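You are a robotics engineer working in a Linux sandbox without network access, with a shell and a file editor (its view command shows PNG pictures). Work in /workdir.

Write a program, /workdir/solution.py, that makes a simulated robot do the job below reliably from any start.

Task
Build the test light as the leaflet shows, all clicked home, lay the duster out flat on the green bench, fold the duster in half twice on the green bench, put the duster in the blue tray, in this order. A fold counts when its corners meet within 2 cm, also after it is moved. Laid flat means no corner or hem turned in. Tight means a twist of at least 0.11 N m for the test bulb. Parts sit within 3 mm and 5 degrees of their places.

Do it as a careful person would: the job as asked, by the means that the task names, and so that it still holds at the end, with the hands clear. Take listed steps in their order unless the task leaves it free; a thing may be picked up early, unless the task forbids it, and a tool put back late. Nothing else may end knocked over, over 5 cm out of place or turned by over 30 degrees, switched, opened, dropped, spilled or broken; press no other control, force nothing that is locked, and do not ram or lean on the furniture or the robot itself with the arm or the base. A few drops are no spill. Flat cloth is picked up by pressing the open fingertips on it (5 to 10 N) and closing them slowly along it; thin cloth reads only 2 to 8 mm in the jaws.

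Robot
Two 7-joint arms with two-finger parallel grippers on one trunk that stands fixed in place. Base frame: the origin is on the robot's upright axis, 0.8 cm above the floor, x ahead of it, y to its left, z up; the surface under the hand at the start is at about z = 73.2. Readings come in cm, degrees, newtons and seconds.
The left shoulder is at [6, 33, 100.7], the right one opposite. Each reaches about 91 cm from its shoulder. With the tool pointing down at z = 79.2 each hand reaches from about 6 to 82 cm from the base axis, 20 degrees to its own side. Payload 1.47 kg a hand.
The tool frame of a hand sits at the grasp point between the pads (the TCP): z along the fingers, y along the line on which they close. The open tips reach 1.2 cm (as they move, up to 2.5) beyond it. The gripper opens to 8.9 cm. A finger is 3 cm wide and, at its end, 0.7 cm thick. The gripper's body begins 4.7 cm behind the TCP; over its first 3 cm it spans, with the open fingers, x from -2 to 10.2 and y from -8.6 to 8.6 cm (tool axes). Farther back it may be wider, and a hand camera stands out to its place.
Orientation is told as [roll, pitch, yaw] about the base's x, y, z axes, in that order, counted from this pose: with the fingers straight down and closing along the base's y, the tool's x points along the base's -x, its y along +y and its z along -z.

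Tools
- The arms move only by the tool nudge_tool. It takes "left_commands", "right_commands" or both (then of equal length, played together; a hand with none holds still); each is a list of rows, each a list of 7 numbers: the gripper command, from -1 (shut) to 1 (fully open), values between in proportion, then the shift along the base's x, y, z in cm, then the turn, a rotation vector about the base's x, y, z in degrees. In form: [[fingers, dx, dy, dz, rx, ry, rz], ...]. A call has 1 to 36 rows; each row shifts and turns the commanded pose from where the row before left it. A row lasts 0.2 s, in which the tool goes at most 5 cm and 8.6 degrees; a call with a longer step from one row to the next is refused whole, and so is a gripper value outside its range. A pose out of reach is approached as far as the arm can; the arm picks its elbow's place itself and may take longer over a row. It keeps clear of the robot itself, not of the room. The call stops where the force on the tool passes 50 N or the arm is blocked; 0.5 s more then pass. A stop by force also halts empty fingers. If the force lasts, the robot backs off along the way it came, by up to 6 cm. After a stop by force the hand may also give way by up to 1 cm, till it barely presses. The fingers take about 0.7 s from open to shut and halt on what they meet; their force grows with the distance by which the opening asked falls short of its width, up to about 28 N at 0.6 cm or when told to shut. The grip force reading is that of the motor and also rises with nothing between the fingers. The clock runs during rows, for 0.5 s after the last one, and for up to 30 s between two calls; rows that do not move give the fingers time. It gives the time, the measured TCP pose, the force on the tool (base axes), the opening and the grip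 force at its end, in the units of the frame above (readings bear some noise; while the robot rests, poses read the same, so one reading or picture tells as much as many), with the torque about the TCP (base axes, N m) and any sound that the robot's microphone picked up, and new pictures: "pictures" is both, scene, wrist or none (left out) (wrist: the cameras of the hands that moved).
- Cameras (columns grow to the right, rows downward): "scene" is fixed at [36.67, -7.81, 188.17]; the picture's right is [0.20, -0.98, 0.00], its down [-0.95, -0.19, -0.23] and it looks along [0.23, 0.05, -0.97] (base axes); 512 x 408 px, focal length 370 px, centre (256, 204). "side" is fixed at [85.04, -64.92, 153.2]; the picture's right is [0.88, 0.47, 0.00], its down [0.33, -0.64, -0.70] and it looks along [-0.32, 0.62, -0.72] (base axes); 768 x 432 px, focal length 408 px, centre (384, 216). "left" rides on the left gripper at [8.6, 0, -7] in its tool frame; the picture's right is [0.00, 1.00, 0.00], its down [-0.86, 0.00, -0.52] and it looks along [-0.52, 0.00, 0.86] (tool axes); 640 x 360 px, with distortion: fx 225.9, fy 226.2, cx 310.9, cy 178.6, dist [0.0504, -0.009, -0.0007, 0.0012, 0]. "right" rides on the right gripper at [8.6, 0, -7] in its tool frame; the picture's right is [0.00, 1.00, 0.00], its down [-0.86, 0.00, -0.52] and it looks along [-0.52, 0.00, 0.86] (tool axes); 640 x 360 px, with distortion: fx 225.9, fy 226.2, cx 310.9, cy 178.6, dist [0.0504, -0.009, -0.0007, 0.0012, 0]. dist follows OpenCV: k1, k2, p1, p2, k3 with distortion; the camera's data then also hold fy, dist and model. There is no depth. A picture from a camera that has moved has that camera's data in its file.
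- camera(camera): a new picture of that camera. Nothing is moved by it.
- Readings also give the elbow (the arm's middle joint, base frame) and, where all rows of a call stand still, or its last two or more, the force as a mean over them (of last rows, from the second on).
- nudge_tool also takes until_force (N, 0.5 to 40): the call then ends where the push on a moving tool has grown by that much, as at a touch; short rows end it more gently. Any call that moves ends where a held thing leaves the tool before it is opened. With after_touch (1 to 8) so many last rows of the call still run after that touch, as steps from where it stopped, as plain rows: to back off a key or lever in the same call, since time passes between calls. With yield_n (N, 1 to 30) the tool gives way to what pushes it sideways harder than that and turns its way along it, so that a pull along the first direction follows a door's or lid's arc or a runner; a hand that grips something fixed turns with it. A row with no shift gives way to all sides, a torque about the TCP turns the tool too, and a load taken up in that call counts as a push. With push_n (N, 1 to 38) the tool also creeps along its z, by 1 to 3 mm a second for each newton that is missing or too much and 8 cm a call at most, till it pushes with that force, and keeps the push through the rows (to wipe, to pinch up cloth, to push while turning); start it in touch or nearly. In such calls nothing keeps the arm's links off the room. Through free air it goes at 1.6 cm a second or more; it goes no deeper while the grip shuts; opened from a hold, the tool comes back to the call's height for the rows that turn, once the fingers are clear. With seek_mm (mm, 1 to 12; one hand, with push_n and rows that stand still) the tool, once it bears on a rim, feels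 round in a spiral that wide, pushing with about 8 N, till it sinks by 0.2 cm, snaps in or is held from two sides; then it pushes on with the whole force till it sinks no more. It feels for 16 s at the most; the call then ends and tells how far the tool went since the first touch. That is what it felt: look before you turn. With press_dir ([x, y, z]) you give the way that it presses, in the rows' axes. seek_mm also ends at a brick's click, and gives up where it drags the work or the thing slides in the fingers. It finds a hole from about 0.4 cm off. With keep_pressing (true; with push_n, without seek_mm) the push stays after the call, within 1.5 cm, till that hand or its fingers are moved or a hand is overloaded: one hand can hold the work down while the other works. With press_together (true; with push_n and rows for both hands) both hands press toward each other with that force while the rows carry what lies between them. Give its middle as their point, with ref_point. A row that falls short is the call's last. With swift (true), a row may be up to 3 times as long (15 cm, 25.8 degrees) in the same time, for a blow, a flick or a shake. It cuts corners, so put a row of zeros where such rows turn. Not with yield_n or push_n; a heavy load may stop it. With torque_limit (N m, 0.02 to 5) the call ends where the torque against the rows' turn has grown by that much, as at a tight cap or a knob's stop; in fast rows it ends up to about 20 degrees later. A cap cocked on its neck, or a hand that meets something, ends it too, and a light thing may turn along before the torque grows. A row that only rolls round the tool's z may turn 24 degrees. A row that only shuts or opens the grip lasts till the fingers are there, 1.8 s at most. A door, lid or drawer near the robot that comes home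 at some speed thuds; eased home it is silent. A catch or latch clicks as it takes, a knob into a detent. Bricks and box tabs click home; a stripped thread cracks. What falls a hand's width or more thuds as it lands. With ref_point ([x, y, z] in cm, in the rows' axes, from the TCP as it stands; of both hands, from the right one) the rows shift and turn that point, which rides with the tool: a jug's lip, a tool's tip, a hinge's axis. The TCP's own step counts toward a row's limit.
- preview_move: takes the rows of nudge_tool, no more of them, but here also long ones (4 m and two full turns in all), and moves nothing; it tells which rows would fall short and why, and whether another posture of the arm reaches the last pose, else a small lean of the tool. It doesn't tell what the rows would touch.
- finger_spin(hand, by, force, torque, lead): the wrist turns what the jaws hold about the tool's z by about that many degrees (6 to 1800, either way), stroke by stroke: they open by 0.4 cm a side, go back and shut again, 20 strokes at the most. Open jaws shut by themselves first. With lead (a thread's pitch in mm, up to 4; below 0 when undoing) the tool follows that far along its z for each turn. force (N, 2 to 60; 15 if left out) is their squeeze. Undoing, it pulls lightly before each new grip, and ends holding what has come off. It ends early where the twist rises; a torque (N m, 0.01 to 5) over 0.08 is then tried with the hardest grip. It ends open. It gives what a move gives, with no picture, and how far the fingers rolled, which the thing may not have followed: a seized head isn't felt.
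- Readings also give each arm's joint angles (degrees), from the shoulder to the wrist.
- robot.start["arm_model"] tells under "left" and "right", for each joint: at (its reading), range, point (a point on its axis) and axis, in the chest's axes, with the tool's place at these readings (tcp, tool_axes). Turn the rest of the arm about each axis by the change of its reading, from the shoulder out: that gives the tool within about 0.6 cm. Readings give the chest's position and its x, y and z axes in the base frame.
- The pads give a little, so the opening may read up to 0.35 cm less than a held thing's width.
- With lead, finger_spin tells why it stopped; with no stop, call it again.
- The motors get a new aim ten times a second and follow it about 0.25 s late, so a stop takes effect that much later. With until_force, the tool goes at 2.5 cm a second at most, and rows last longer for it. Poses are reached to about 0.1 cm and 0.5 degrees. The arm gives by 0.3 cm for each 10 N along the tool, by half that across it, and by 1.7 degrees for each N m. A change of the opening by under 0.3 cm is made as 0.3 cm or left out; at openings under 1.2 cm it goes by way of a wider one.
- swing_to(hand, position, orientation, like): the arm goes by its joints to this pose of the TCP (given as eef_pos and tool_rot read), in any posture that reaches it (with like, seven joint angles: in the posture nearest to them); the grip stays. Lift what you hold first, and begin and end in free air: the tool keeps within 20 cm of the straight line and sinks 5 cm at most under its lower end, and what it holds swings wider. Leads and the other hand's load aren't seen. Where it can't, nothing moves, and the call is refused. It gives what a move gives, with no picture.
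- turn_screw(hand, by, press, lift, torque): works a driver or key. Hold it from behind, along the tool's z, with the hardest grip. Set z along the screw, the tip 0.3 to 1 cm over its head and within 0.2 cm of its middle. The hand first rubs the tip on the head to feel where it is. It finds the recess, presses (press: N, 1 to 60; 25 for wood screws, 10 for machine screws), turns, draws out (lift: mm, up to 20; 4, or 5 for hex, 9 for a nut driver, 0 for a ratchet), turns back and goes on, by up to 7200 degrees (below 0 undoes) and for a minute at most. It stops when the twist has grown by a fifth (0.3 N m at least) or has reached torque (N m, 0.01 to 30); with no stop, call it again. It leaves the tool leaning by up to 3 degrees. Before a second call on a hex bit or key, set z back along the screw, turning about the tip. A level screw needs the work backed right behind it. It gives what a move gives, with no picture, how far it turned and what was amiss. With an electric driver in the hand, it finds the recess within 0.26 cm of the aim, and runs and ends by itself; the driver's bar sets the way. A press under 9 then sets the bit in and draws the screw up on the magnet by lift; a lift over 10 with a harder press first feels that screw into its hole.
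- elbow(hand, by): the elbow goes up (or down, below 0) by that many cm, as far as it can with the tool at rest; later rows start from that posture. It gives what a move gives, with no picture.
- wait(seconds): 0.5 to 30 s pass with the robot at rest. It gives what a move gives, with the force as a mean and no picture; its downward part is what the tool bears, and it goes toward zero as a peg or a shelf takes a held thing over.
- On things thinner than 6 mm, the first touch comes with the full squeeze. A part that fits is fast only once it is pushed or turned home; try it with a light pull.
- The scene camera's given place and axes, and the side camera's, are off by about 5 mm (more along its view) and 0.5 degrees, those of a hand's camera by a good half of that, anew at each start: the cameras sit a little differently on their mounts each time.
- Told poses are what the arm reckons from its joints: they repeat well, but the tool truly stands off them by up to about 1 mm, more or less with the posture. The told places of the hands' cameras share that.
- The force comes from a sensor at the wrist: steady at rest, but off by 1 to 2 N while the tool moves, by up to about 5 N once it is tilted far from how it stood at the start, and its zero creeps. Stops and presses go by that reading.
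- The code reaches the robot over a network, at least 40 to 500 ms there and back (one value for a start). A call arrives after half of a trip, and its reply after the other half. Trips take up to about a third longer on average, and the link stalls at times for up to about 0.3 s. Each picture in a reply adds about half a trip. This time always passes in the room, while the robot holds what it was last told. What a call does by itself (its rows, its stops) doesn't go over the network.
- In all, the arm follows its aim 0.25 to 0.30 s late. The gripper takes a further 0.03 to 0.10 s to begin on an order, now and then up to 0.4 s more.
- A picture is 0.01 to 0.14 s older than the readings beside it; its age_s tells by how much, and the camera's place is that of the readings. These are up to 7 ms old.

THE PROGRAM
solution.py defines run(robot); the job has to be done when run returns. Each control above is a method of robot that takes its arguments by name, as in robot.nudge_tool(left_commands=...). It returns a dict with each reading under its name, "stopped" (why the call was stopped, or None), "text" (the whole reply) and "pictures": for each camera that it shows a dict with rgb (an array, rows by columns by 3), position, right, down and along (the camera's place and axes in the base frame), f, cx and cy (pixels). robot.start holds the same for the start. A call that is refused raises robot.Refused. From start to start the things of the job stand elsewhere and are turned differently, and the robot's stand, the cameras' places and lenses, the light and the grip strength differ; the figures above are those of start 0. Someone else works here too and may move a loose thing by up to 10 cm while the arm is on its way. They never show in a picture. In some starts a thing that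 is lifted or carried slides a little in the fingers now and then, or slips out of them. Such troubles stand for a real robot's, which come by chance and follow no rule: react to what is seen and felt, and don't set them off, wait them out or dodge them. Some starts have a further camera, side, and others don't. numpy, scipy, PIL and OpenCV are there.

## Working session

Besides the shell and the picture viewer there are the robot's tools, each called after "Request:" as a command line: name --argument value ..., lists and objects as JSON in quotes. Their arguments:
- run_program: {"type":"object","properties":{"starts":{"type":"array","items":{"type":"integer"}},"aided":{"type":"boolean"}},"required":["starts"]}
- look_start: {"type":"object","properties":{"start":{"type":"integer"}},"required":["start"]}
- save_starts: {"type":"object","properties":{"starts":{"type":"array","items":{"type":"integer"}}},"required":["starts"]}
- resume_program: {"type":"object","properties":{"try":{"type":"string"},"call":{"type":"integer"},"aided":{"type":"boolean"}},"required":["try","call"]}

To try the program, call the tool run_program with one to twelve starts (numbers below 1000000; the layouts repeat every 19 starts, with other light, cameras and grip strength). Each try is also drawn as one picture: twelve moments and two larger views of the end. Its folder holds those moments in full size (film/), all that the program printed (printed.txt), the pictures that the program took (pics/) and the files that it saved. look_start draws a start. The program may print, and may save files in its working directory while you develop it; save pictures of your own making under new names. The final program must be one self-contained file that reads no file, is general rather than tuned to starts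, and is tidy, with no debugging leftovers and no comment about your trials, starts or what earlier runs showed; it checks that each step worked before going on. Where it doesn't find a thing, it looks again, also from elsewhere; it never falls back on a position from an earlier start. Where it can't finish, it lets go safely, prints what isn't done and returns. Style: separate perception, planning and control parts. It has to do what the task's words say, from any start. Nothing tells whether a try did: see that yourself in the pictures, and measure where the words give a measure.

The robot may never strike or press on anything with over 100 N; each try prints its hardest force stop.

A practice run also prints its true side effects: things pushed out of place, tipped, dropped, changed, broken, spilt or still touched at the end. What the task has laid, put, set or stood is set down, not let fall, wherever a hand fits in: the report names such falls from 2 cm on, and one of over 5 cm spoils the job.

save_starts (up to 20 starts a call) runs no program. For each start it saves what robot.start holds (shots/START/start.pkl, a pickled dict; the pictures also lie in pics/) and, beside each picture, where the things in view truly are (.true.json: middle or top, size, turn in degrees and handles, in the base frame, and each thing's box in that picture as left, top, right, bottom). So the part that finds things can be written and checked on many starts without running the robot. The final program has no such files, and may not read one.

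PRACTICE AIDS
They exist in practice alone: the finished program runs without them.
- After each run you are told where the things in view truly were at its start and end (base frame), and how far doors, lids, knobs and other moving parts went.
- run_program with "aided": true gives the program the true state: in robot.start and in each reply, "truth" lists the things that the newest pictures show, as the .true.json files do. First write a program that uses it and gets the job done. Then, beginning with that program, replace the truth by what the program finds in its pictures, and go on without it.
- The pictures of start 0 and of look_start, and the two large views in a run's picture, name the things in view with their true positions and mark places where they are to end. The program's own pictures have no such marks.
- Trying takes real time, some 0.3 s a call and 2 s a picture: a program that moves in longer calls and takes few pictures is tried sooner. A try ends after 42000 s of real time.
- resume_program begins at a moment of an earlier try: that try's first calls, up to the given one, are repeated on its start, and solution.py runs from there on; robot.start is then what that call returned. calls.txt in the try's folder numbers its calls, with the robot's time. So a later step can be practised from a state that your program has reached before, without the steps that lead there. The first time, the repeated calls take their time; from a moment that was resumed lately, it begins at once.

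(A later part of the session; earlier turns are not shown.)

```bash
cd /workdir && cat > dev/t_hh.py <<'E'
LIMIT[0]=200
def run(robot):
    c=load_state(robot,'/workdir/runs/074_start10/c101.state'); sp=c.scene.space(); l,r=c.hands
    l.travel(sp,pose_of((-8,42,12),attitude(-90)),1); r.travel(sp,pose_of((-8,12,12),attitude(90)),1)
    rows={h.side+'_commands':[h.row(np.eye(4),pose_of((0,s*.25,0)))]*24 for h,s in((l,-1),(r,1))}
    log(robot.preview_move(**rows)['text'][:1500])
    try:
        for k in range(14):
            Team(l,r).move([shifted(l.aim,(0,-.25,0)),shifted(r.aim,(0,.25,0))]); log(l.pose[1,3]-r.pose[1,3],l.read('wrist_force'),extra(c.link.reading)[:200])
    except Mishap as e: log(e)
    for cam in('scene','side'):
        try: cv2.imwrite(cam+'.png',robot.camera(camera=cam)['pictures'][cam]['rgb'][...,::-1])
        except robot.Refused: pass
E
./build.sh dev/trace.py dev/t_hh.py
```

```text
(no output)
```

Request:
resume_program --try "074_start10" --call 101 --aided true

```text
start 10: the program ran to its end; ended at 231 s after 25 calls; force stops 0; side effects: none; picture: runs/121_start10/film.png
truly, at the start (base frame, cm): skirt ring middle [42.9, -14.4, 73.9], turned -165.0 degrees; bulb holder middle [73.3, -5.7, 75.0], turned 55.0 degrees; test bulb middle [46.6, 0.5, 75.0], turned 160.0 degrees; switch module middle [69.5, -13.2, 74.2], turned 115.0 degrees; fuse bridge middle [62.4, 3.1, 73.7], turned 36.0 degrees; pilot neon middle [49.5, -9.0, 73.7], turned 156.0 degrees; probe terminal middle [60.5, -23.7, 73.7], turned 92.0 degrees; duster middle [54.9, 20.9, 74.7], its own corners [[49.1, 29.4, 73.1], [50.1, 19.6, 73.2], [55.7, 14.1, 75.4], [60.2, 25.5, 73.1]], 30% lying open; green bench top [65.2, -29.4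, 73.0], turned -98.0 degrees; blue tray top [61.2, 45.5, 73.4], turned -98.0 degrees; solder reel middle [50.1, -39.3, 77.4], turned -98.0 degrees; folded beige shorts middle [46.5, -41.3, 75.4], turned -97.0 degrees; folded beige shorts middle [44.5, -42.5, 73.8], turned -100.0 degrees; leaflet middle [89.4, -8.0, 86.3], turned -93.0 degrees; red tape middle [42.4, -46.7, 77.2], turned -98.0 degrees; dish middle [67.5, -47.9, 74.1], turned -98.0 degrees
truly, at the end (base frame, cm): skirt ring middle [42.9, -14.4, 73.9], turned -165.0 degrees; bulb holder middle [73.3, -5.7, 75.0], turned 55.0 degrees; test bulb middle [47.5, -0.3, 75.0], turned -90.0 degrees; switch module middle [69.5, -13.2, 74.2], turned 115.0 degrees; fuse bridge middle [63.0, 1.5, 73.7], turned 1.0 degrees; pilot neon middle [49.5, -9.0, 73.7], turned 156.0 degrees; probe terminal middle [60.5, -23.7, 73.7], turned 92.0 degrees; duster middle [54.1, 19.7, 73.1], its own corners [[41.2, 34.5, 73.1], [39.8, 7.0, 73.2], [66.3, 5.2, 73.5], [68.3, 32.3, 73.2]], 97% lying open; green bench top [65.2, -29.4, 73.0], turned -98.0 degrees; blue tray top [61.2, 45.5, 73.4], turned -98.0 degrees; blue tray middle [61.2, 45.5, 74.4], turned -98.0 degrees; leaflet middle [89.4, -8.0, 86.3], turned -93.0 degrees
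```

```bash
cd /workdir && cut -c1-260 runs/121*/log.txt | head -30
```

```text
  13 every row is in reach
  14 29.488641405910272 [ 0.   0.1 -0.3] 
  15 28.94256905437625 [-0.1  0.   0. ] 
  15 28.461812171960478 [-0.4 -0.1  0. ] 
  16 27.92005696585516 [-0.2  0.   0. ] 
  17 27.515586056517616 [ 0.  -0.2 -0.1] 
  18 26.981031158303516 [-0.2 -0.3 -0.2] 
  19 26.464831960404723 [-0.2 -0.3 -0.3] 
  20 25.873593460159594 [-0.5  0.1 -0.1] 
  20 25.504566894265587 [-0.4  0.  -0.3] 
  21 24.863855293108227 [-0.3 -0.3 -0.1] 
  22 24.483316272683897 [-0.3 -0.2 -0.3] 
  23 23.803022974504607 [-0.7  0.1  0. ] 
  24 23.45378317448803 [-0.4  0.4  0.2] 
  25 22.782136984325245 [-0.2 -0.3 -0.1] 
```

```bash
cd /workdir && cat dev/ed.py && python - <<'E'
import sys; sys.path.insert(0,'dev')
from ed import *
block('55','def cloth_poses','def plan_tug','''def cloth_poses(space, hand, tips, attitudes, opening, margin=0.5, partner=(0, 0)):
    """The easiest poses that bring the fingertips through the points, or None, and their cost.

    `attitudes` offers an azimuth, a lean and a cost for the whole way. On the surface, the fingertips' lowest edge follows
    the points. Off it, the hand leans along its arm where that eases its reach. It leaves room in the direction of a partner.
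    """
    best, lowest, easings, is_low = None, np.inf, np.array([0, 8, -8, 16, -16, 26, -26, 38, -38]), tips[:, 2:] < 1
    leans = easings[:, None, None] * heading(hand.outward(tips)) * ~is_low
    for azimuth, lean, cost in sorted(attitudes, key=lambda offer: offer[2]):
        if cost >= lowest:
            break
        rotations = np.array([[attitude(azimuth, lean + more) for more in row] for row in leans])
        to_middle = UP * np.abs(rotations[..., 2, :1]) + at_height(lean / max(length(lean), 12), 0)
        poses, chosen = tips_at(tips + PAD_HALF_WIDTH * to_middle * is_low, rotations, opening), []
        costs = space.strain(hand, poses.reshape(-1, 4, 4)).reshape(poses.shape[:2]) / 2 + np.abs(easings)[:, None] / 24
        costs[(at_height(partner, 0) @ rotations @ gripper_bulk(opening).T).max(-1) > HAND_ROOM] = np.inf
        for station in range(len(tips)) if cost + costs.min(0).sum() < lowest else ():
            choice, effort = space.cheapest(poses[:, station, None], costs[:, station], opening, margin, 1.2, lowest - cost)
            if choice is None:
                break
            chosen, cost = chosen + [poses[choice, station]], cost + effort
        if len(chosen) == len(tips):
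            best, lowest = np.array(chosen), cost
    return best, lowest


''')
sub('10','def box(low, high):','''def gripper_bulk(opening):
    """The corners of the gripper above its fingertips."""
    return np.concatenate([box(*corners) * [1, side, 1] for corners in gripper_boxes(opening)[2:] for side in (1, -1)])


def box(low, high):''')
sub('45','''        bulk = np.concatenate([box(*corners) * [1, side, 1] for corners in boxes[2:] for side in (1, -1)])
        gaps = []''','''        bulk, gaps = gripper_bulk(opening), []''')
sub('10','''SQUARE = np.array([[(-1, 1), (-1, -1)], [(1, 1), (1, -1)]]) * DUSTER_SIDE / 2
TUG_OPENING, TURN_OPENING, NIP_OPENING, RELEASE_OPENING = 1.5, 7.5, 3.2, 3.6
NIP_DEPTH, NIP_INSET = 1.2, 1.6  # How far from the hem and from the side a corner is pinched.
''','''TUG_OPENING, TURN_OPENING, RELEASE_OPENING = 1.5, 7.5, 3.6
CORNER_INSET = 1.3  # How far from its side the duster is held at a corner.
OUTWARD = np.array([(0, 1), (0, -1)])  # From between the hands to the left and to the right one.
''')
sub('10','PAD_HALF_WIDTH = 1.55\n','PAD_HALF_WIDTH = 1.55\nHAND_ROOM = 12.1  # How far a gripper may reach toward the other one.\n')
E
cat > /tmp/new55.py <<'E'
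@dataclass
class Carry:
    """How the hands lift the duster by a hem and lay it down from it. Each station has a pose for each hand, and an opening.

    A hem is scooped up at the bench's front edge: the lower finger dips below the edge, meets the hem and turns it up,
    so that the fingers take all layers by their faces. The tables give that fingertip's run from the hem into the duster,
    its height, the fingers' lean and their opening.
    """

    hands: list
    rise: np.ndarray
    fall: np.ndarray
    openings: np.ndarray
    hem: np.ndarray
    along: np.ndarray
    cost: float

    SCOOP = np.array([(-0.8, 5, 20, 8.8), (-0.8, -2, 20, 8.8), (OVERHANG - 0.3, -2, 20, 8.8), (OVERHANG - 0.3, 1.3, 20, 8.8),
                      (2.9, 1.3, 10, 1.3), (3.4, 1.3, 10, 0), (3.5, 1.4, 10, 0)])
    LEANS = np.array([30, 24, 18, 12, 6])

    @staticmethod
    def landing(lean, approach=()):
        return np.array([(*station, 0.6 * lean, 0) for station in approach]
                        + [(8.3, 8.8, 0.8 * lean, 0), (4.3, 5, lean, 0), (2.3, 2.5, lean, 0), (2.1, 1, lean, 0), (0.9, 1, lean, 1.3),
                           (-1.2, 1, lean, RELEASE_OPENING), (-0.5, 7, 0.7 * lean, RELEASE_OPENING)])


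def hem_poses(hem, along, azimuth, stations, roll=0):
    """The tool poses for the stations of a table; from its hem, the duster lies in the direction `along`."""
    runs, heights, leans, openings = np.transpose(stations)[..., None]
    rotations = np.array([attitude(azimuth, lean * along + roll) for lean in leans])
    across = rotations[:, :, 1] * np.sign(rotations[0, :2, 1] @ along)
    return tips_at(hem + runs * at_height(along, 0) + heights * UP + across * openings / 2, rotations, openings)


def edge_space(scene, hands):
    """The obstacles for work at the front edge: the arms' stands are among them."""
    return scene.space(more=[apply(inverse(hand.frame), STAND + hand.arm.shoulder) for hand in hands])


def plan_scoop(scene, space, hand, y, along, azimuth, rise=()):
    """The poses that scoop up a hem there and rise with it, and their cost."""
    stations = [*Carry.SCOOP, *((*station, 0, 0) for station in rise)]
    poses = hem_poses(np.array([scene.low[0] - OVERHANG, y, 0]), along, azimuth, stations)
    is_smooth = keeps_off_stops(hand, poses[:, :3, 3], azimuth)
    return poses, space.best(hand, [poses], [0], FULL_OPENING, 0.3)[1] if is_smooth else np.inf


def folding_place(scene):
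    """Where between the board and the tray the open duster has the most room."""
    return np.array([scene.low[0] + 20, (BOARD_SIZE[1] / 2 + scene.tray[1, 3] - TRAY_SIDE / 2) / 2])


@dataclass
class Pickup:
    """How both hands take the open duster by its near corners.

    They drag it to the front edge, where the right hand scoops. Both shift it along the edge, and the left hand scoops.
    """

    drag: np.ndarray
    scoops: list
    shift: float
    azimuths: list


def plan_pickup(scene, hands, corners):
    space, roomiest = edge_space(scene, hands), folding_place(scene)[1]
    spread = OUTWARD * (length(corners[0, 0] - corners[0, 1]) / 2 - CORNER_INSET)
    starts = corners[0] + 3.5 * unit(corners[1] - corners[0]) + CORNER_INSET * unit(corners[0, ::-1] - corners[0])
    spots = list(itertools.product(roomiest + np.arange(2, -34, -2), (90, -90)))
    lefts, rights = ([plan_scoop(scene, space, hand, y + offset[1], BACK, azimuth) for y, azimuth in spots]
                     for hand, offset in zip(hands, spread))
    ys = np.array(spots)[:, 0]
    costs = np.add.outer([cost for _, cost in lefts] + np.abs(ys - roomiest) / 2, [cost for _, cost in rights])
    costs += np.abs(ys[:, None] - ys) / 2
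    while costs.min() < np.inf:
        left, right = np.unravel_index(np.argmin(costs), costs.shape)
        shift, drags = ys[left] - ys[right], []
        for hand, start, offset, (_, azimuth) in zip(hands, starts, spread, (spots[left], spots[right])):
            goal, outward = offset + (scene.low[0] - OVERHANG + 3.5, ys[right]), heading(hand.outward(start))
            way = [start, *np.linspace(start, goal, 4), *np.linspace(goal, goal + (0, shift), 3)]
            attitudes = [(azimuth + angle, outward * lean, abs(angle) / 60 + abs(lean) / 8)
                         for angle in (0, 45, -45, 90, -90) for lean in (0, 12, -12, 24, -24, 36)]
            tips = at_height(way, [6] + [PRESS_HEIGHT] * 4 + [PRESS_HEIGHT if hand is hands[0] else 3] * 3)
            drags.append(cloth_poses(space, hand, tips, attitudes, TUG_OPENING, partner=-unit(offset))[0])
        if all(drag is not None for drag in drags):
            return Pickup(np.stack(drags, 1)[[0, 1, 4]], [lefts[left][0], rights[right][0]], shift, [spots[left][1], spots[right][1]])
        costs[:, right] = np.inf
    return None


def plan_first_fold(scene, hands, azimuths, span):
    """Both hands let the duster hang, lay its lower half down and bring the hem that they hold back over it. Or None."""
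    space, hang, best = edge_space(scene, hands), DUSTER_SIDE - GRIP_DEPTH, None
    runs, heights = np.transpose([(0, hang + 2.8), (0, hang + 1.5), (4, hang - 0.8), (8, hang - 3.7), (15.5, hang - 12.5)])
    for along, x, aside in itertools.product((BACK, -BACK), (12, 16, 9, 20, 24, 28), (0, -3)):
        middle = np.array([scene.low[0] + x, folding_place(scene)[1] + aside])
        hem, rises, falls = middle - along * DUSTER_SIDE / 4, [], []
        room = space.tree.query(at_height(middle + grid((-8, -14), (8, 14), 1), 0.5))[0].min()
        cost = abs(x - 13) / 6 + abs(aside) / 3 + max(2 - room, 0) if room > 0.3 else np.inf
        for hand, outward, azimuth in zip(hands, OUTWARD, azimuths):
            if cost < (best.cost if best else np.inf):
                end = hem + outward * span / 2
                tips = at_height([(scene.low[0] + 4, end[1]), *(end + np.outer(runs - HEM_RUN, along))], [14, *heights])
                rise, effort = cloth_poses(space, hand, tips, [(azimuth, -outward * roll, roll / 4) for roll in (0, 10, 20)], 0,
                                           partner=-outward)
                ways = list(itertools.product(Carry.LEANS, (0, 7, 14, 21)))
                options = [hem_poses(at_height(end, 0), along, azimuth, Carry.landing(lean), -outward * roll) for lean, roll in ways]
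                choice, cost = space.best(hand, options, [cost + effort + (30 - lean) ** 2 / 80 + roll / 4 for lean, roll in ways],
                                          RELEASE_OPENING, 0.3)
                rises, falls = rises + [rise], falls + [options[choice or 0]]
        if cost < (best.cost if best else np.inf):
            best = Carry(hands, np.stack(rises, 1), np.stack(falls, 1), Carry.landing(0)[:, 3], hem, along, cost)
    return best


def plan_carry(scene, hands, carriers, ends, rise, approach, landings):
    """The easiest carry by one of the carriers, or None. The runs and heights of `rise` and `approach` lead from scoop to landing.

    Each landing offers a place for the hem, the direction in which the duster is to lie from there, the hand's swivel and a cost.
    """
    space, along, carries = edge_space(scene, hands), unit(ends[1] - ends[0]), []
    falls = [Carry.landing(lean, approach) for lean in Carry.LEANS]
    for hand, azimuth in itertools.product(carriers, bearing(along) + (90, -90)):
        scoop, effort = plan_scoop(scene, space, hand, ends[0, 1], along, azimuth, rise)
        for place, way, swivel, cost in landings if effort < np.inf else ():
            options = [hem_poses(place, way, azimuth + swivel, stations) for stations in falls]
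            costs = cost + effort + abs(wrap(swivel)) / 90 + (30 - Carry.LEANS) ** 2 / 50
            choice, total = space.best(hand, options, costs, RELEASE_OPENING, 0.2, 0.5)
            if choice is not None and keeps_off_stops(hand, options[choice][:, :3, 3], azimuth + swivel):
                carries.append(Carry([hand], scoop[:, None], options[choice][:, None], falls[choice][:, 3], place[:2], way, total))
    return easiest(carries)


def plan_second_fold(scene, hands, ends):
    """One hand takes the strip's near end over to its far end. If that is far off, it draws the strip nearer as it rises."""
    back = unit(ends[0] - ends[1])
    return easiest(plan_carry(scene, hands, hands, ends, [(5.4 - pull / 2, 5), (8.5 - pull, 10), (13.7 - pull, 10.5)], [],
                              [(at_height(ends[1] + max(pull - 2.3, 0) * back, 0), back, 0, pull ** 2 / 30)])
                   for pull in (0, 6, 10, 14))


def plan_stow(scene, hands, ends):
    """The hand beside the tray lifts the folded duster, and lays it in the tray with its crease first, best the same side up."""
    ways, size = heading(bearing(scene.tray[:3, 0]) + np.arange(0, 360, 90)), DUSTER_SIDE / 2
    landings = [(at_height(scene.tray[:2, 3] - (size / 2 - 1.3) * way, TRAY_FLOOR), way,
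                 bearing(way) - bearing(ends[1] - ends[0]) + over, over / 12) for way in ways for over in (0, 180)]
    return plan_carry(scene, hands, hands[:1], ends, [(5.4, 5), (9, 10), (size, 17)], [(size, 17), (size, 13)], landings)


E
python - <<'E'
import sys; sys.path.insert(0,'dev')
from ed import *
block('55','@dataclass\nclass Lay','def scooping_place',open('/tmp/new55.py').read())
sub('00','TOOL_DOWN =','BACK = np.array([1.0, 0.0])\nTOOL_DOWN =')
sub('10','HEM_RUN = 3.0','GRIP_DEPTH = 2.2  # How much of the duster a scoop takes between the fingers.\nHEM_RUN = 3.0')
E
cat > dev/fold1.py <<'E'
import sys; sys.path.insert(0,'dev'); from fold0 import *
for k in map(int,sys.argv[1:]):
    C,S=setup(k); t=time.time(); c=SQ4*13.7@turn(UP*5)[:2,:2]+folding_place(S)
    p=plan_pickup(S,C.hands,c); t1=time.time()
    if not p: print(k,'NO PICKUP'); continue
    f=plan_first_fold(S,C.hands,p.azimuths,24.8)
    al=lambda P:'%d/%d,%d'%(azimuth_and_lean(P)[0].round(),*azimuth_and_lean(P)[1].round())
    print('%2d yL%.0f sh%.0f'%(k,p.scoops[0][0,1,3],p.shift),p.azimuths,'drag',*map(al,p.drag[1]),'%.0fs |'%(t1-t),*((f.along[0],f.hem.round(),'top',*map(al,f.rise[1]),'land',*map(al,f.fall[3]),'c%.1f'%f.cost) if f else ['NOFOLD']),'%.0fs'%(time.time()-t1),flush=True)
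E
cat > f1.sh <<'E'
./build.sh; (python dev/fold1.py 0 1 2 3 4 5 6 7 8 > /tmp/a.txt & python dev/fold1.py 9 10 11 12 13 14 15 16 17 18 > /tmp/b.txt; wait); cat /tmp/a.txt /tmp/b.txt
E
chmod +x f1.sh; ./f1.sh
```

```text
def sub(f,a,b,n=1):
    f='/workdir/src/'+f if not '/' in f else f
    import glob; f=glob.glob(f+'*')[0]
    s=open(f).read(); assert s.count(a)>=1,(f,a); open(f,'w').write(s.replace(a,b) if n==0 else s.replace(a,b,n))
def block(f,start,end,new):
    """replace from the line holding `start` up to (not including) the text `end` (None: end of file)"""
    import glob; f=glob.glob('/workdir/src/'+f+'*')[0]
    s=open(f).read(); i=s.index(start); j=len(s) if end is None else s.index(end,i+len(start)); open(f,'w').write(s[:i]+new+s[j:])
 0 yL39 sh0 [-90, 90] drag -90/0,0 90/0,0 0s | 1.0 [-13.  27.] top -90/0,0 90/0,0 land -90/30,0 90/30,0 c1.1 0s
 1 yL39 sh10 [90, 90] drag 90/-9,-8 90/5,11 1s | 1.0 [-17.  24.] top 90/0,0 90/3,7 land 90/30,0 90/24,0 c6.9 2s
 2 yL15 sh0 [-90, 90] drag -90/0,0 90/0,0 0s | -1.0 [-7. 27.] top -90/0,0 90/0,0 land -90/-30,0 90/-30,0 c1.0 1s
 3 yL39 sh0 [90, 90] drag 90/0,0 90/0,0 0s | 1.0 [-20.  27.] top 90/0,0 90/0,0 land 90/30,0 90/30,0 c1.0 0s
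 4 yL29 sh0 [-90, 90] drag -90/0,0 90/0,0 0s | -1.0 [-4. 27.] top -90/0,0 90/0,0 land -90/-30,0 90/-30,0 c0.2 0s
 5 yL17 sh-4 [-90, 90] drag -90/-12,-1 90/0,0 1s | -1.0 [-4. 27.] top -90/0,0 90/0,0 land -90/-30,0 90/-30,0 c1.0 1s
 6 yL27 sh0 [-90, 90] drag -90/0,0 90/0,0 0s | -1.0 [-4. 27.] top -90/0,0 90/0,0 land -90/-30,0 90/-30,0 c0.6 0s
 7 yL19 sh-6 [-90, 90] drag -45/-11,5 90/0,0 1s | -1.0 [ 0. 27.] top -90/0,-20 90/0,0 land -90/-30,0 90/-30,0 c7.7 1s
 8 yL21 sh0 [-90, 90] drag -90/0,0 90/0,0 0s | -1.0 [-4. 27.] top -90/0,0 90/0,0 land -90/-30,0 90/-24,0 c1.0 1s
 9 yL39 sh0 [90, 90] drag 90/0,0 90/0,0 0s | 1.0 [-17.  27.] top 90/0,0 90/0,0 land 90/30,0 90/30,0 c0.2 0s
10 yL39 sh0 [90, 90] drag 90/0,0 90/0,0 0s | -1.0 [-7. 27.] top 90/0,0 90/0,0 land 90/-30,0 90/-30,0 c0.8 0s
11 yL31 sh0 [-90, 90] drag -90/0,0 90/0,0 0s | -1.0 [-4. 27.] top -90/0,0 90/0,0 land -90/-30,0 90/-30,0 c0.2 0s
12 yL19 sh-4 [-90, 90] drag -45/-11,5 90/0,0 0s | -1.0 [-4. 27.] top -90/0,-20 90/0,0 land -90/-30,0 90/-30,0 c7.0 1s
13 yL21 sh0 [-90, 90] drag -90/0,0 90/0,0 0s | 1.0 [-13.  27.] top -90/0,0 90/0,0 land -90/24,0 90/30,0 c3.0 1s
14 yL39 sh0 [-90, 90] drag -90/0,0 90/0,0 0s | -1.0 [-4. 27.] top -90/0,0 90/0,0 land -90/-30,0 90/-30,0 c0.2 0s
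15 yL39 sh0 [-90, 90] drag -90/0,0 90/0,0 0s | 1.0 [-13.  27.] top -90/0,0 90/0,0 land -90/24,0 90/30,0 c1.1 0s
16 yL9 sh0 [-90, 90] drag -90/-23,-7 90/0,0 1s | 1.0 [-9. 27.] top -90/0,0 90/0,0 land -90/18,0 90/30,0 c6.7 2s
17 yL39 sh0 [90, 90] drag 90/0,0 90/0,0 0s | -1.0 [-7. 27.] top 90/0,0 90/0,0 land 90/-30,0 90/-24,0 c1.1 0s
18 yL39 sh0 [-90, 90] drag -90/0,0 90/0,0 0s | -1.0 [-4. 27.] top -90/0,0 90/0,0 land -90/-30,0 90/-30,0 c0.3 0s
```

```bash
cd /workdir && python - <<'E'
import sys; sys.path.insert(0,'dev')
from ed import *
block('60','    def glide(self, poses','    def nudge','')
sub('60','''    def fingers(self, *openings, **options):
        """Drives''','''    def glide(self, stations, openings, step):
        """Moves straight through the stations, while the fingers pass smoothly through an opening for each."""
        path, widths = [[hand.aim for hand in self.hands]], [self.hands[0].asked]
        for station, opening in zip(stations, openings):
            leg = self.leg(path[-1], station, step, max(abs(opening - widths[-1]) / 1.3, 1))
            path, widths = path + leg, widths + list(np.linspace(widths[-1], opening, len(leg) + 1)[1:])
        stop = self.follow(path, widths[1:])
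        if stop or length((self.poses - path[-1])[:, :3, 3]).max() > 1:
            raise Mishap(stop or "the arm falls short")

    def slide(self, stations):
        """Comes down to the first station, and slides through the others under a light push."""
        self.move(stations[0], step=2.5)
        path = [stations[0]] * 4 + [poses for start, end in zip(stations, stations[1:]) for poses in self.leg(start, end, 2)]
        self.follow(path, [None] * len(path), push=4)

    def fingers(self, *openings, **options):
        """Drives''')
block('60','''            for station in stations:
                legs =''','''            if "left the tool"''','''            for station in stations:
                path += self.leg(path[-1], station, step)
            stop = self.follow(path, [opening] * len(path), **options)
''')
sub('60','''np.array(path)[..., :3, 3] - [hand.pose[:3, 3] for hand in self.hands]).sum(1)''','''(path - self.poses)[..., :3, 3]).sum(1)''')
sub('60','''    def move(self, *stations, opening=None''','''    def leg(self, start, end, step, least=1):
        """The stations on the way from one to the next."""
        count = max(len(hand.way(*ends, step, least)) for hand, *ends in zip(self.hands, start, end))
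        return list(zip(*(hand.way(*ends, step, count) for hand, *ends in zip(self.hands, start, end))))

    def follow(self, path, openings, **options):
        """Plays a row, with its opening, from each station of the path to the next."""
        for hand, end in zip(self.hands, path[-1]):
            hand.commanded = hand.frame @ end
        return self.play([[hand.row(*ends, opening) for hand, *ends in zip(self.hands, start, end)]
                          for start, end, opening in zip(path, path[1:], openings)], **options)

    def move(self, *stations, opening=None''')
sub('60','''    def play(self, rows''','''    @property
    def poses(self):
        return np.array([hand.pose for hand in self.hands])

    def play(self, rows''')
sub('80','folding_place(self.scene, cell.hands)','folding_place(self.scene)')
block('80','        hand, (above, *way, clear) = self.hand, poses','    def bring_to_edge','''        self.hand.travel(space, poses[0], opening)
        Team(self.hand).slide(poses[1:-1, None])
        self.hand.move(raised(self.hand.pose, 2), poses[-1], step=3)

    def fold_first(self, duster):
        """Lifts the flat duster by two corners and lays it down in half. It is swung along briskly, so that its lower end trails."""
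        pickup = plan_pickup(self.scene, self.cell.hands, duster.corners())
        carry = pickup and plan_first_fold(self.scene, self.cell.hands, pickup.azimuths, pickup.span)
        if not carry:
            return self.spread(duster)
        team = self.pick_up(duster, pickup)
        team.move(*carry.rise[:3], step=2.5)
        team.move(*carry.rise[3:5], step=4.99)
        team.move(carry.rise[5], step=1.8)
        offsets = self.find_hem(carry, DUSTER_SIDE)
        skews = np.outer((offsets - offsets.mean(0)) @ carry.along, carry.along) * pickup.span / DUSTER_SIDE
        self.fold_over(carry, offsets.mean(0) + skews)

    def pick_up(self, duster, pickup):
        space, team, self.cell.parked = self.scene.space(), Team(*self.cell.hands), []
        left, right = team.hands
        for hand, pose in zip(team.hands, pickup.drag[0]):
            hand.travel(space, pose, TUG_OPENING)
        self.check_unmoved(left, duster)
        team.slide(pickup.drag[1:])
        right.move(raised(right.pose, 3), pickup.scoops[1][0])
        self.take_hem(right, pickup.scoops[1])
        held = [raised(left.pose, -0.15), shifted(right.aim, (0, 0.8, 1))]
        team.move(held, shifted(held, (0, pickup.shift, 0)), step=1.5)
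        left.move(raised(left.pose, 3), pickup.scoops[0][0])
        self.take_hem(left, pickup.scoops[0])
        return team

    @staticmethod
    def take_hem(hand, poses):
        """Scoops up the hem that juts over the front edge."""
        hand.fingers(*[FULL_OPENING] * 2)
        hand.move(poses[1], step=2)
        Team(hand).glide(poses[2:, None], Carry.SCOOP[2:, 3], 0.8)
        if hand.opening < 0.1:
            raise Mishap("its hem wasn't caught")

    @staticmethod
    def find_hem(carry, width):
        """How far the left and the right corner of the hem that is on the bench lie from their planned places."""
        carry.hands[0].rest()
        sides = np.outer((1, -1), heading(bearing(carry.along) + 90) * np.sign(carry.along[0]))
        places = carry.hem + sides * width / 2
        outline = Outline.find([hand.view() for hand in carry.hands], "yellow", 0.15, places.min(0) - 12, places.max(0) + 12)
        corners = [outline and outline.corner_near(place, side - carry.along) for place, side in zip(places, sides)]
        if any(corner is None for corner in corners):
            raise Mishap("it doesn't lie as it should")
        return corners - places

    def fold_over(self, carry, offsets):
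        self.folds.append(carry.along)
        self.last_seen = carry.hem + carry.along * DUSTER_SIDE / 4
        self.land(carry, offsets)

    def fold_second(self, duster):
        lengthwise = duster.axes(self.folds[0])[1]
        carry = self.scoop(duster, plan_second_fold, [lengthwise, -lengthwise])
        if carry:
            self.fold_over(carry, self.find_hem(carry, DUSTER_SIDE / 2).mean(0))

    def stow(self, duster):
        carry = self.scoop(duster, plan_stow, [duster.axes(fold)[0] for fold in self.folds])
        if carry:
            self.last_seen = self.scene.tray[:2, 3]
            self.land(carry, (0, 0))

    def scoop(self, duster, plan, ways):
        """Lifts the duster by a hem that juts over the front edge, and returns the carry that is under way.

        One of the ways has to point to the back for that. Else the duster is only dragged into place.
        """
        angles, ends = -bearing(ways), duster.ends()
        is_ready = np.abs(angles).min() < 5 and abs(self.scene.low[0] - OVERHANG + 0.2 - ends[0, 0]) < 0.45
        carry = is_ready and plan(self.scene, self.cell.hands, ends)
        if not carry:
            return self.bring_to_edge(duster, plan, angles)
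        hand, poses = self.cell.use(carry.hands[0]), carry.rise[:, 0]
        hand.travel(self.scene.space(), poses[0], FULL_OPENING)
        self.check_unmoved(hand, duster)
        self.take_hem(hand, poses)
        hand.move(*poses[len(Carry.SCOOP):], step=1.8)
        return carry

''')
block('80','    def land(self',None,'''    @staticmethod
    def land(carry, offsets):
        team, stations = Team(*carry.hands), pose_of(at_height(offsets, 0)) @ carry.fall
        team.glide(stations[:-5], carry.openings[:-5], 1.8)
        team.glide(stations[-5:], carry.openings[-5:], 1.2)


''')
sub('55','''    azimuths: list
''','''    azimuths: list
    span: float
''')
sub('55','''    spread = OUTWARD * (length(corners[0, 0] - corners[0, 1]) / 2 - CORNER_INSET)
''','''    span = length(corners[0, 0] - corners[0, 1]) - 2 * CORNER_INSET
    spread = OUTWARD * span / 2
''')
sub('55','[spots[left][1], spots[right][1]])','[spots[left][1], spots[right][1]], span - 0.2)')
sub('90','''    cell.use(cell.left)
''','''    for hand in (cell.right, cell.left):
        cell.use(hand)
''')
s=open('dev/trace.py').read(); i=s.index('ORDER=['); j=s.index("after(Link,'call',lambda L,r,n,**k:n=='nudge_tool' and 'short'")
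s=s[:i]+'''def after_static(cls,name,fn):
    f=getattr(cls,name)
    def g(*a,**k):
        x=f(*a,**k)
        try: fn(x,*a,**k)
        except Exception as e: log('traceerr',name,repr(e))
        return x
    setattr(cls,name,staticmethod(g))
def near(h,n=1):
    C=corners(h.frame); p=apply(h.pose,[0,0,2.45]); return C[np.argsort(length(C-p))[:n]]
def slid(t,x,st):
    if len(t.hands)>1: log('  at edge #%d'%_N[0],*[near(h)[0].round(1) for h in t.hands],t.hands[0].read('wrist_force'))
after(Team,'slide',slid)
def hemlog(x,c,w):
    C=corners(c.hands[0].frame); C=C[C[:,2]<4]; C=C[np.argsort(-C[:,1])]
    log('  hem #%d'%_N[0],c.along.round(1),x.round(1).tolist(),'true',(C-at_height(c.hem,0)).round(1).tolist(),*([apply(inverse(h.pose),near(h)[0]).round(1) for h in c.hands] if w>20 else []))
after_static(Folder,'find_hem',hemlog)
def glided(t,x,P,W,step):
    h=t.hands[0]; C=corners(h.frame); p=apply(h.pose,[0,0,2.45])
    if step<1: log('  scoop #%d'%_N[0],h.side,h.opening,'y%.0f'%p[1],'z',*np.sort(C[:,2])[::-1].round(1)[:(C[:,2]>1).sum()],apply(inverse(h.pose),near(h)[0]).round(1)); cv2.imwrite('shot%03d_scoop.png'%_N[0],cv2.resize(h.view().rgb[60:360,110:510,::-1],(267,200),interpolation=cv2.INTER_AREA))
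    if step>1.5: log('  land',h.opening,'lean%d'%(180.5-tilt_of(h.pose)))
after(Team,'glide',glided)
'''+s[j:]
open('dev/trace.py','w').write(s)
E
echo "LIMIT[0]=600; RESUME={10:'074_start10/c101'}; STOP=1" > dev/v.py; ./build.sh dev/trace.py dev/x1.py dev/v.py
```

```text
(no output)
```

Request:
resume_program --try "074_start10" --call 101 --aided true

```text
start 10: the program ran to its end; ended at 272 s after 39 calls; force stops 0; side effects: none; picture: runs/122_start10/film.png
truly, at the start (base frame, cm): skirt ring middle [42.9, -14.4, 73.9], turned -165.0 degrees; bulb holder middle [73.3, -5.7, 75.0], turned 55.0 degrees; test bulb middle [46.6, 0.5, 75.0], turned 160.0 degrees; switch module middle [69.5, -13.2, 74.2], turned 115.0 degrees; fuse bridge middle [62.4, 3.1, 73.7], turned 36.0 degrees; pilot neon middle [49.5, -9.0, 73.7], turned 156.0 degrees; probe terminal middle [60.5, -23.7, 73.7], turned 92.0 degrees; duster middle [54.9, 20.9, 74.7], its own corners [[49.1, 29.4, 73.1], [50.1, 19.6, 73.2], [55.7, 14.1, 75.4], [60.2, 25.5, 73.1]], 30% lying open; green bench top [65.2, -29.4, 73.0], turned -98.0 degrees; blue tray top [61.2, 45.5, 73.4], turned -98.0 degrees; solder reel middle [50.1, -39.3, 77.4], turned -98.0 degrees; folded beige shorts middle [46.5, -41.3, 75.4], turned -97.0 degrees; folded beige shorts middle [44.5, -42.5, 73.8], turned -100.0 degrees; leaflet middle [89.4, -8.0, 86.3], turned -93.0 degrees; red tape middle [42.4, -46.7, 77.2], turned -98.0 degrees; dish middle [67.5, -47.9, 74.1], turned -98.0 degrees
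truly, at the end (base frame, cm): skirt ring middle [42.9, -14.4, 73.9], turned -165.0 degrees; bulb holder middle [73.3, -5.7, 75.0], turned 55.0 degrees; test bulb middle [47.5, -0.3, 75.0], turned -90.0 degrees; switch module middle [69.5, -13.2, 74.2], turned 115.0 degrees; fuse bridge middle [63.0, 1.5, 73.7], turned 1.0 degrees; pilot neon middle [49.5, -9.0, 73.7], turned 156.0 degrees; probe terminal middle [60.5, -23.7, 73.7], turned 92.0 degrees; duster middle [47.3, 18.3, 73.2], its own corners [[55.9, 30.7, 73.2], [51.8, 4.1, 73.1], [51.6, 4.0, 73.1], [55.5, 30.9, 73.1]], 51% lying open; green bench top [65.2, -29.4, 73.0], turned -98.0 degrees; blue tray top [61.2, 45.5, 73.4], turned -98.0 degrees; red tape middle [42.4, -46.7, 77.2], turned -98.0 degrees; folded beige shorts middle [46.5, -41.3, 75.4], turned -97.0 degrees; solder reel middle [50.1, -39.3, 77.4], turned -98.0 degrees; folded beige shorts middle [44.5, -42.5, 73.8], turned -100.0 degrees; dish middle [67.5, -47.9, 74.1], turned -98.0 degrees; grey shorts middle [45.4, -83.5, 76.4], its own corners (two of the hem, then the upper outer ends) [[41.1, -81.8, 73.2], [40.1, -94.8, 73.2], [50.4, -96.2, 73.6], [55.1, -81.9, 73.3]], the middle of its top edge [46.4, -91.3, 73.2], 18% lying open
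```

```bash
cd /workdir && ./lg.sh 122 20 220
```

```text
look 10 #3 f0 0.97 v1 1 a0.98 -5.7 28.5 
 at edge #11 -24.1 40.3 -0.6 -24.1 13. -0.1 0.2 0.3 3.2
 scoop #15 right 0.16 y14 z 3.1 -0.3 0.1 0.9
 scoop #21 left 0.16 y39 z 4.0 2.7 1.1 0.1 0.9
 hem #28 -1. -0. 0.9 -1.0 0.9 -0.5 true 0.9 12.8 0.1 0.8 -14.3 0.3 1.1 0.1 1.  -0.2 -0. 0.9
 land 0.16 lean30
look 10 #35 f1 0.46 v7 1 a0.99 -12.3 26.1 13.4 13.3 27.2 27.5 -6.9 -6.7 -6.5 -6.5 -13.3 13.6 13.7 -13.5 0.2 0.1 0.1 0.1
```

```bash
cd /workdir && ./build.sh dev/trace.py dev/w1.py dev/w2.py
```

```text
(no output)
```

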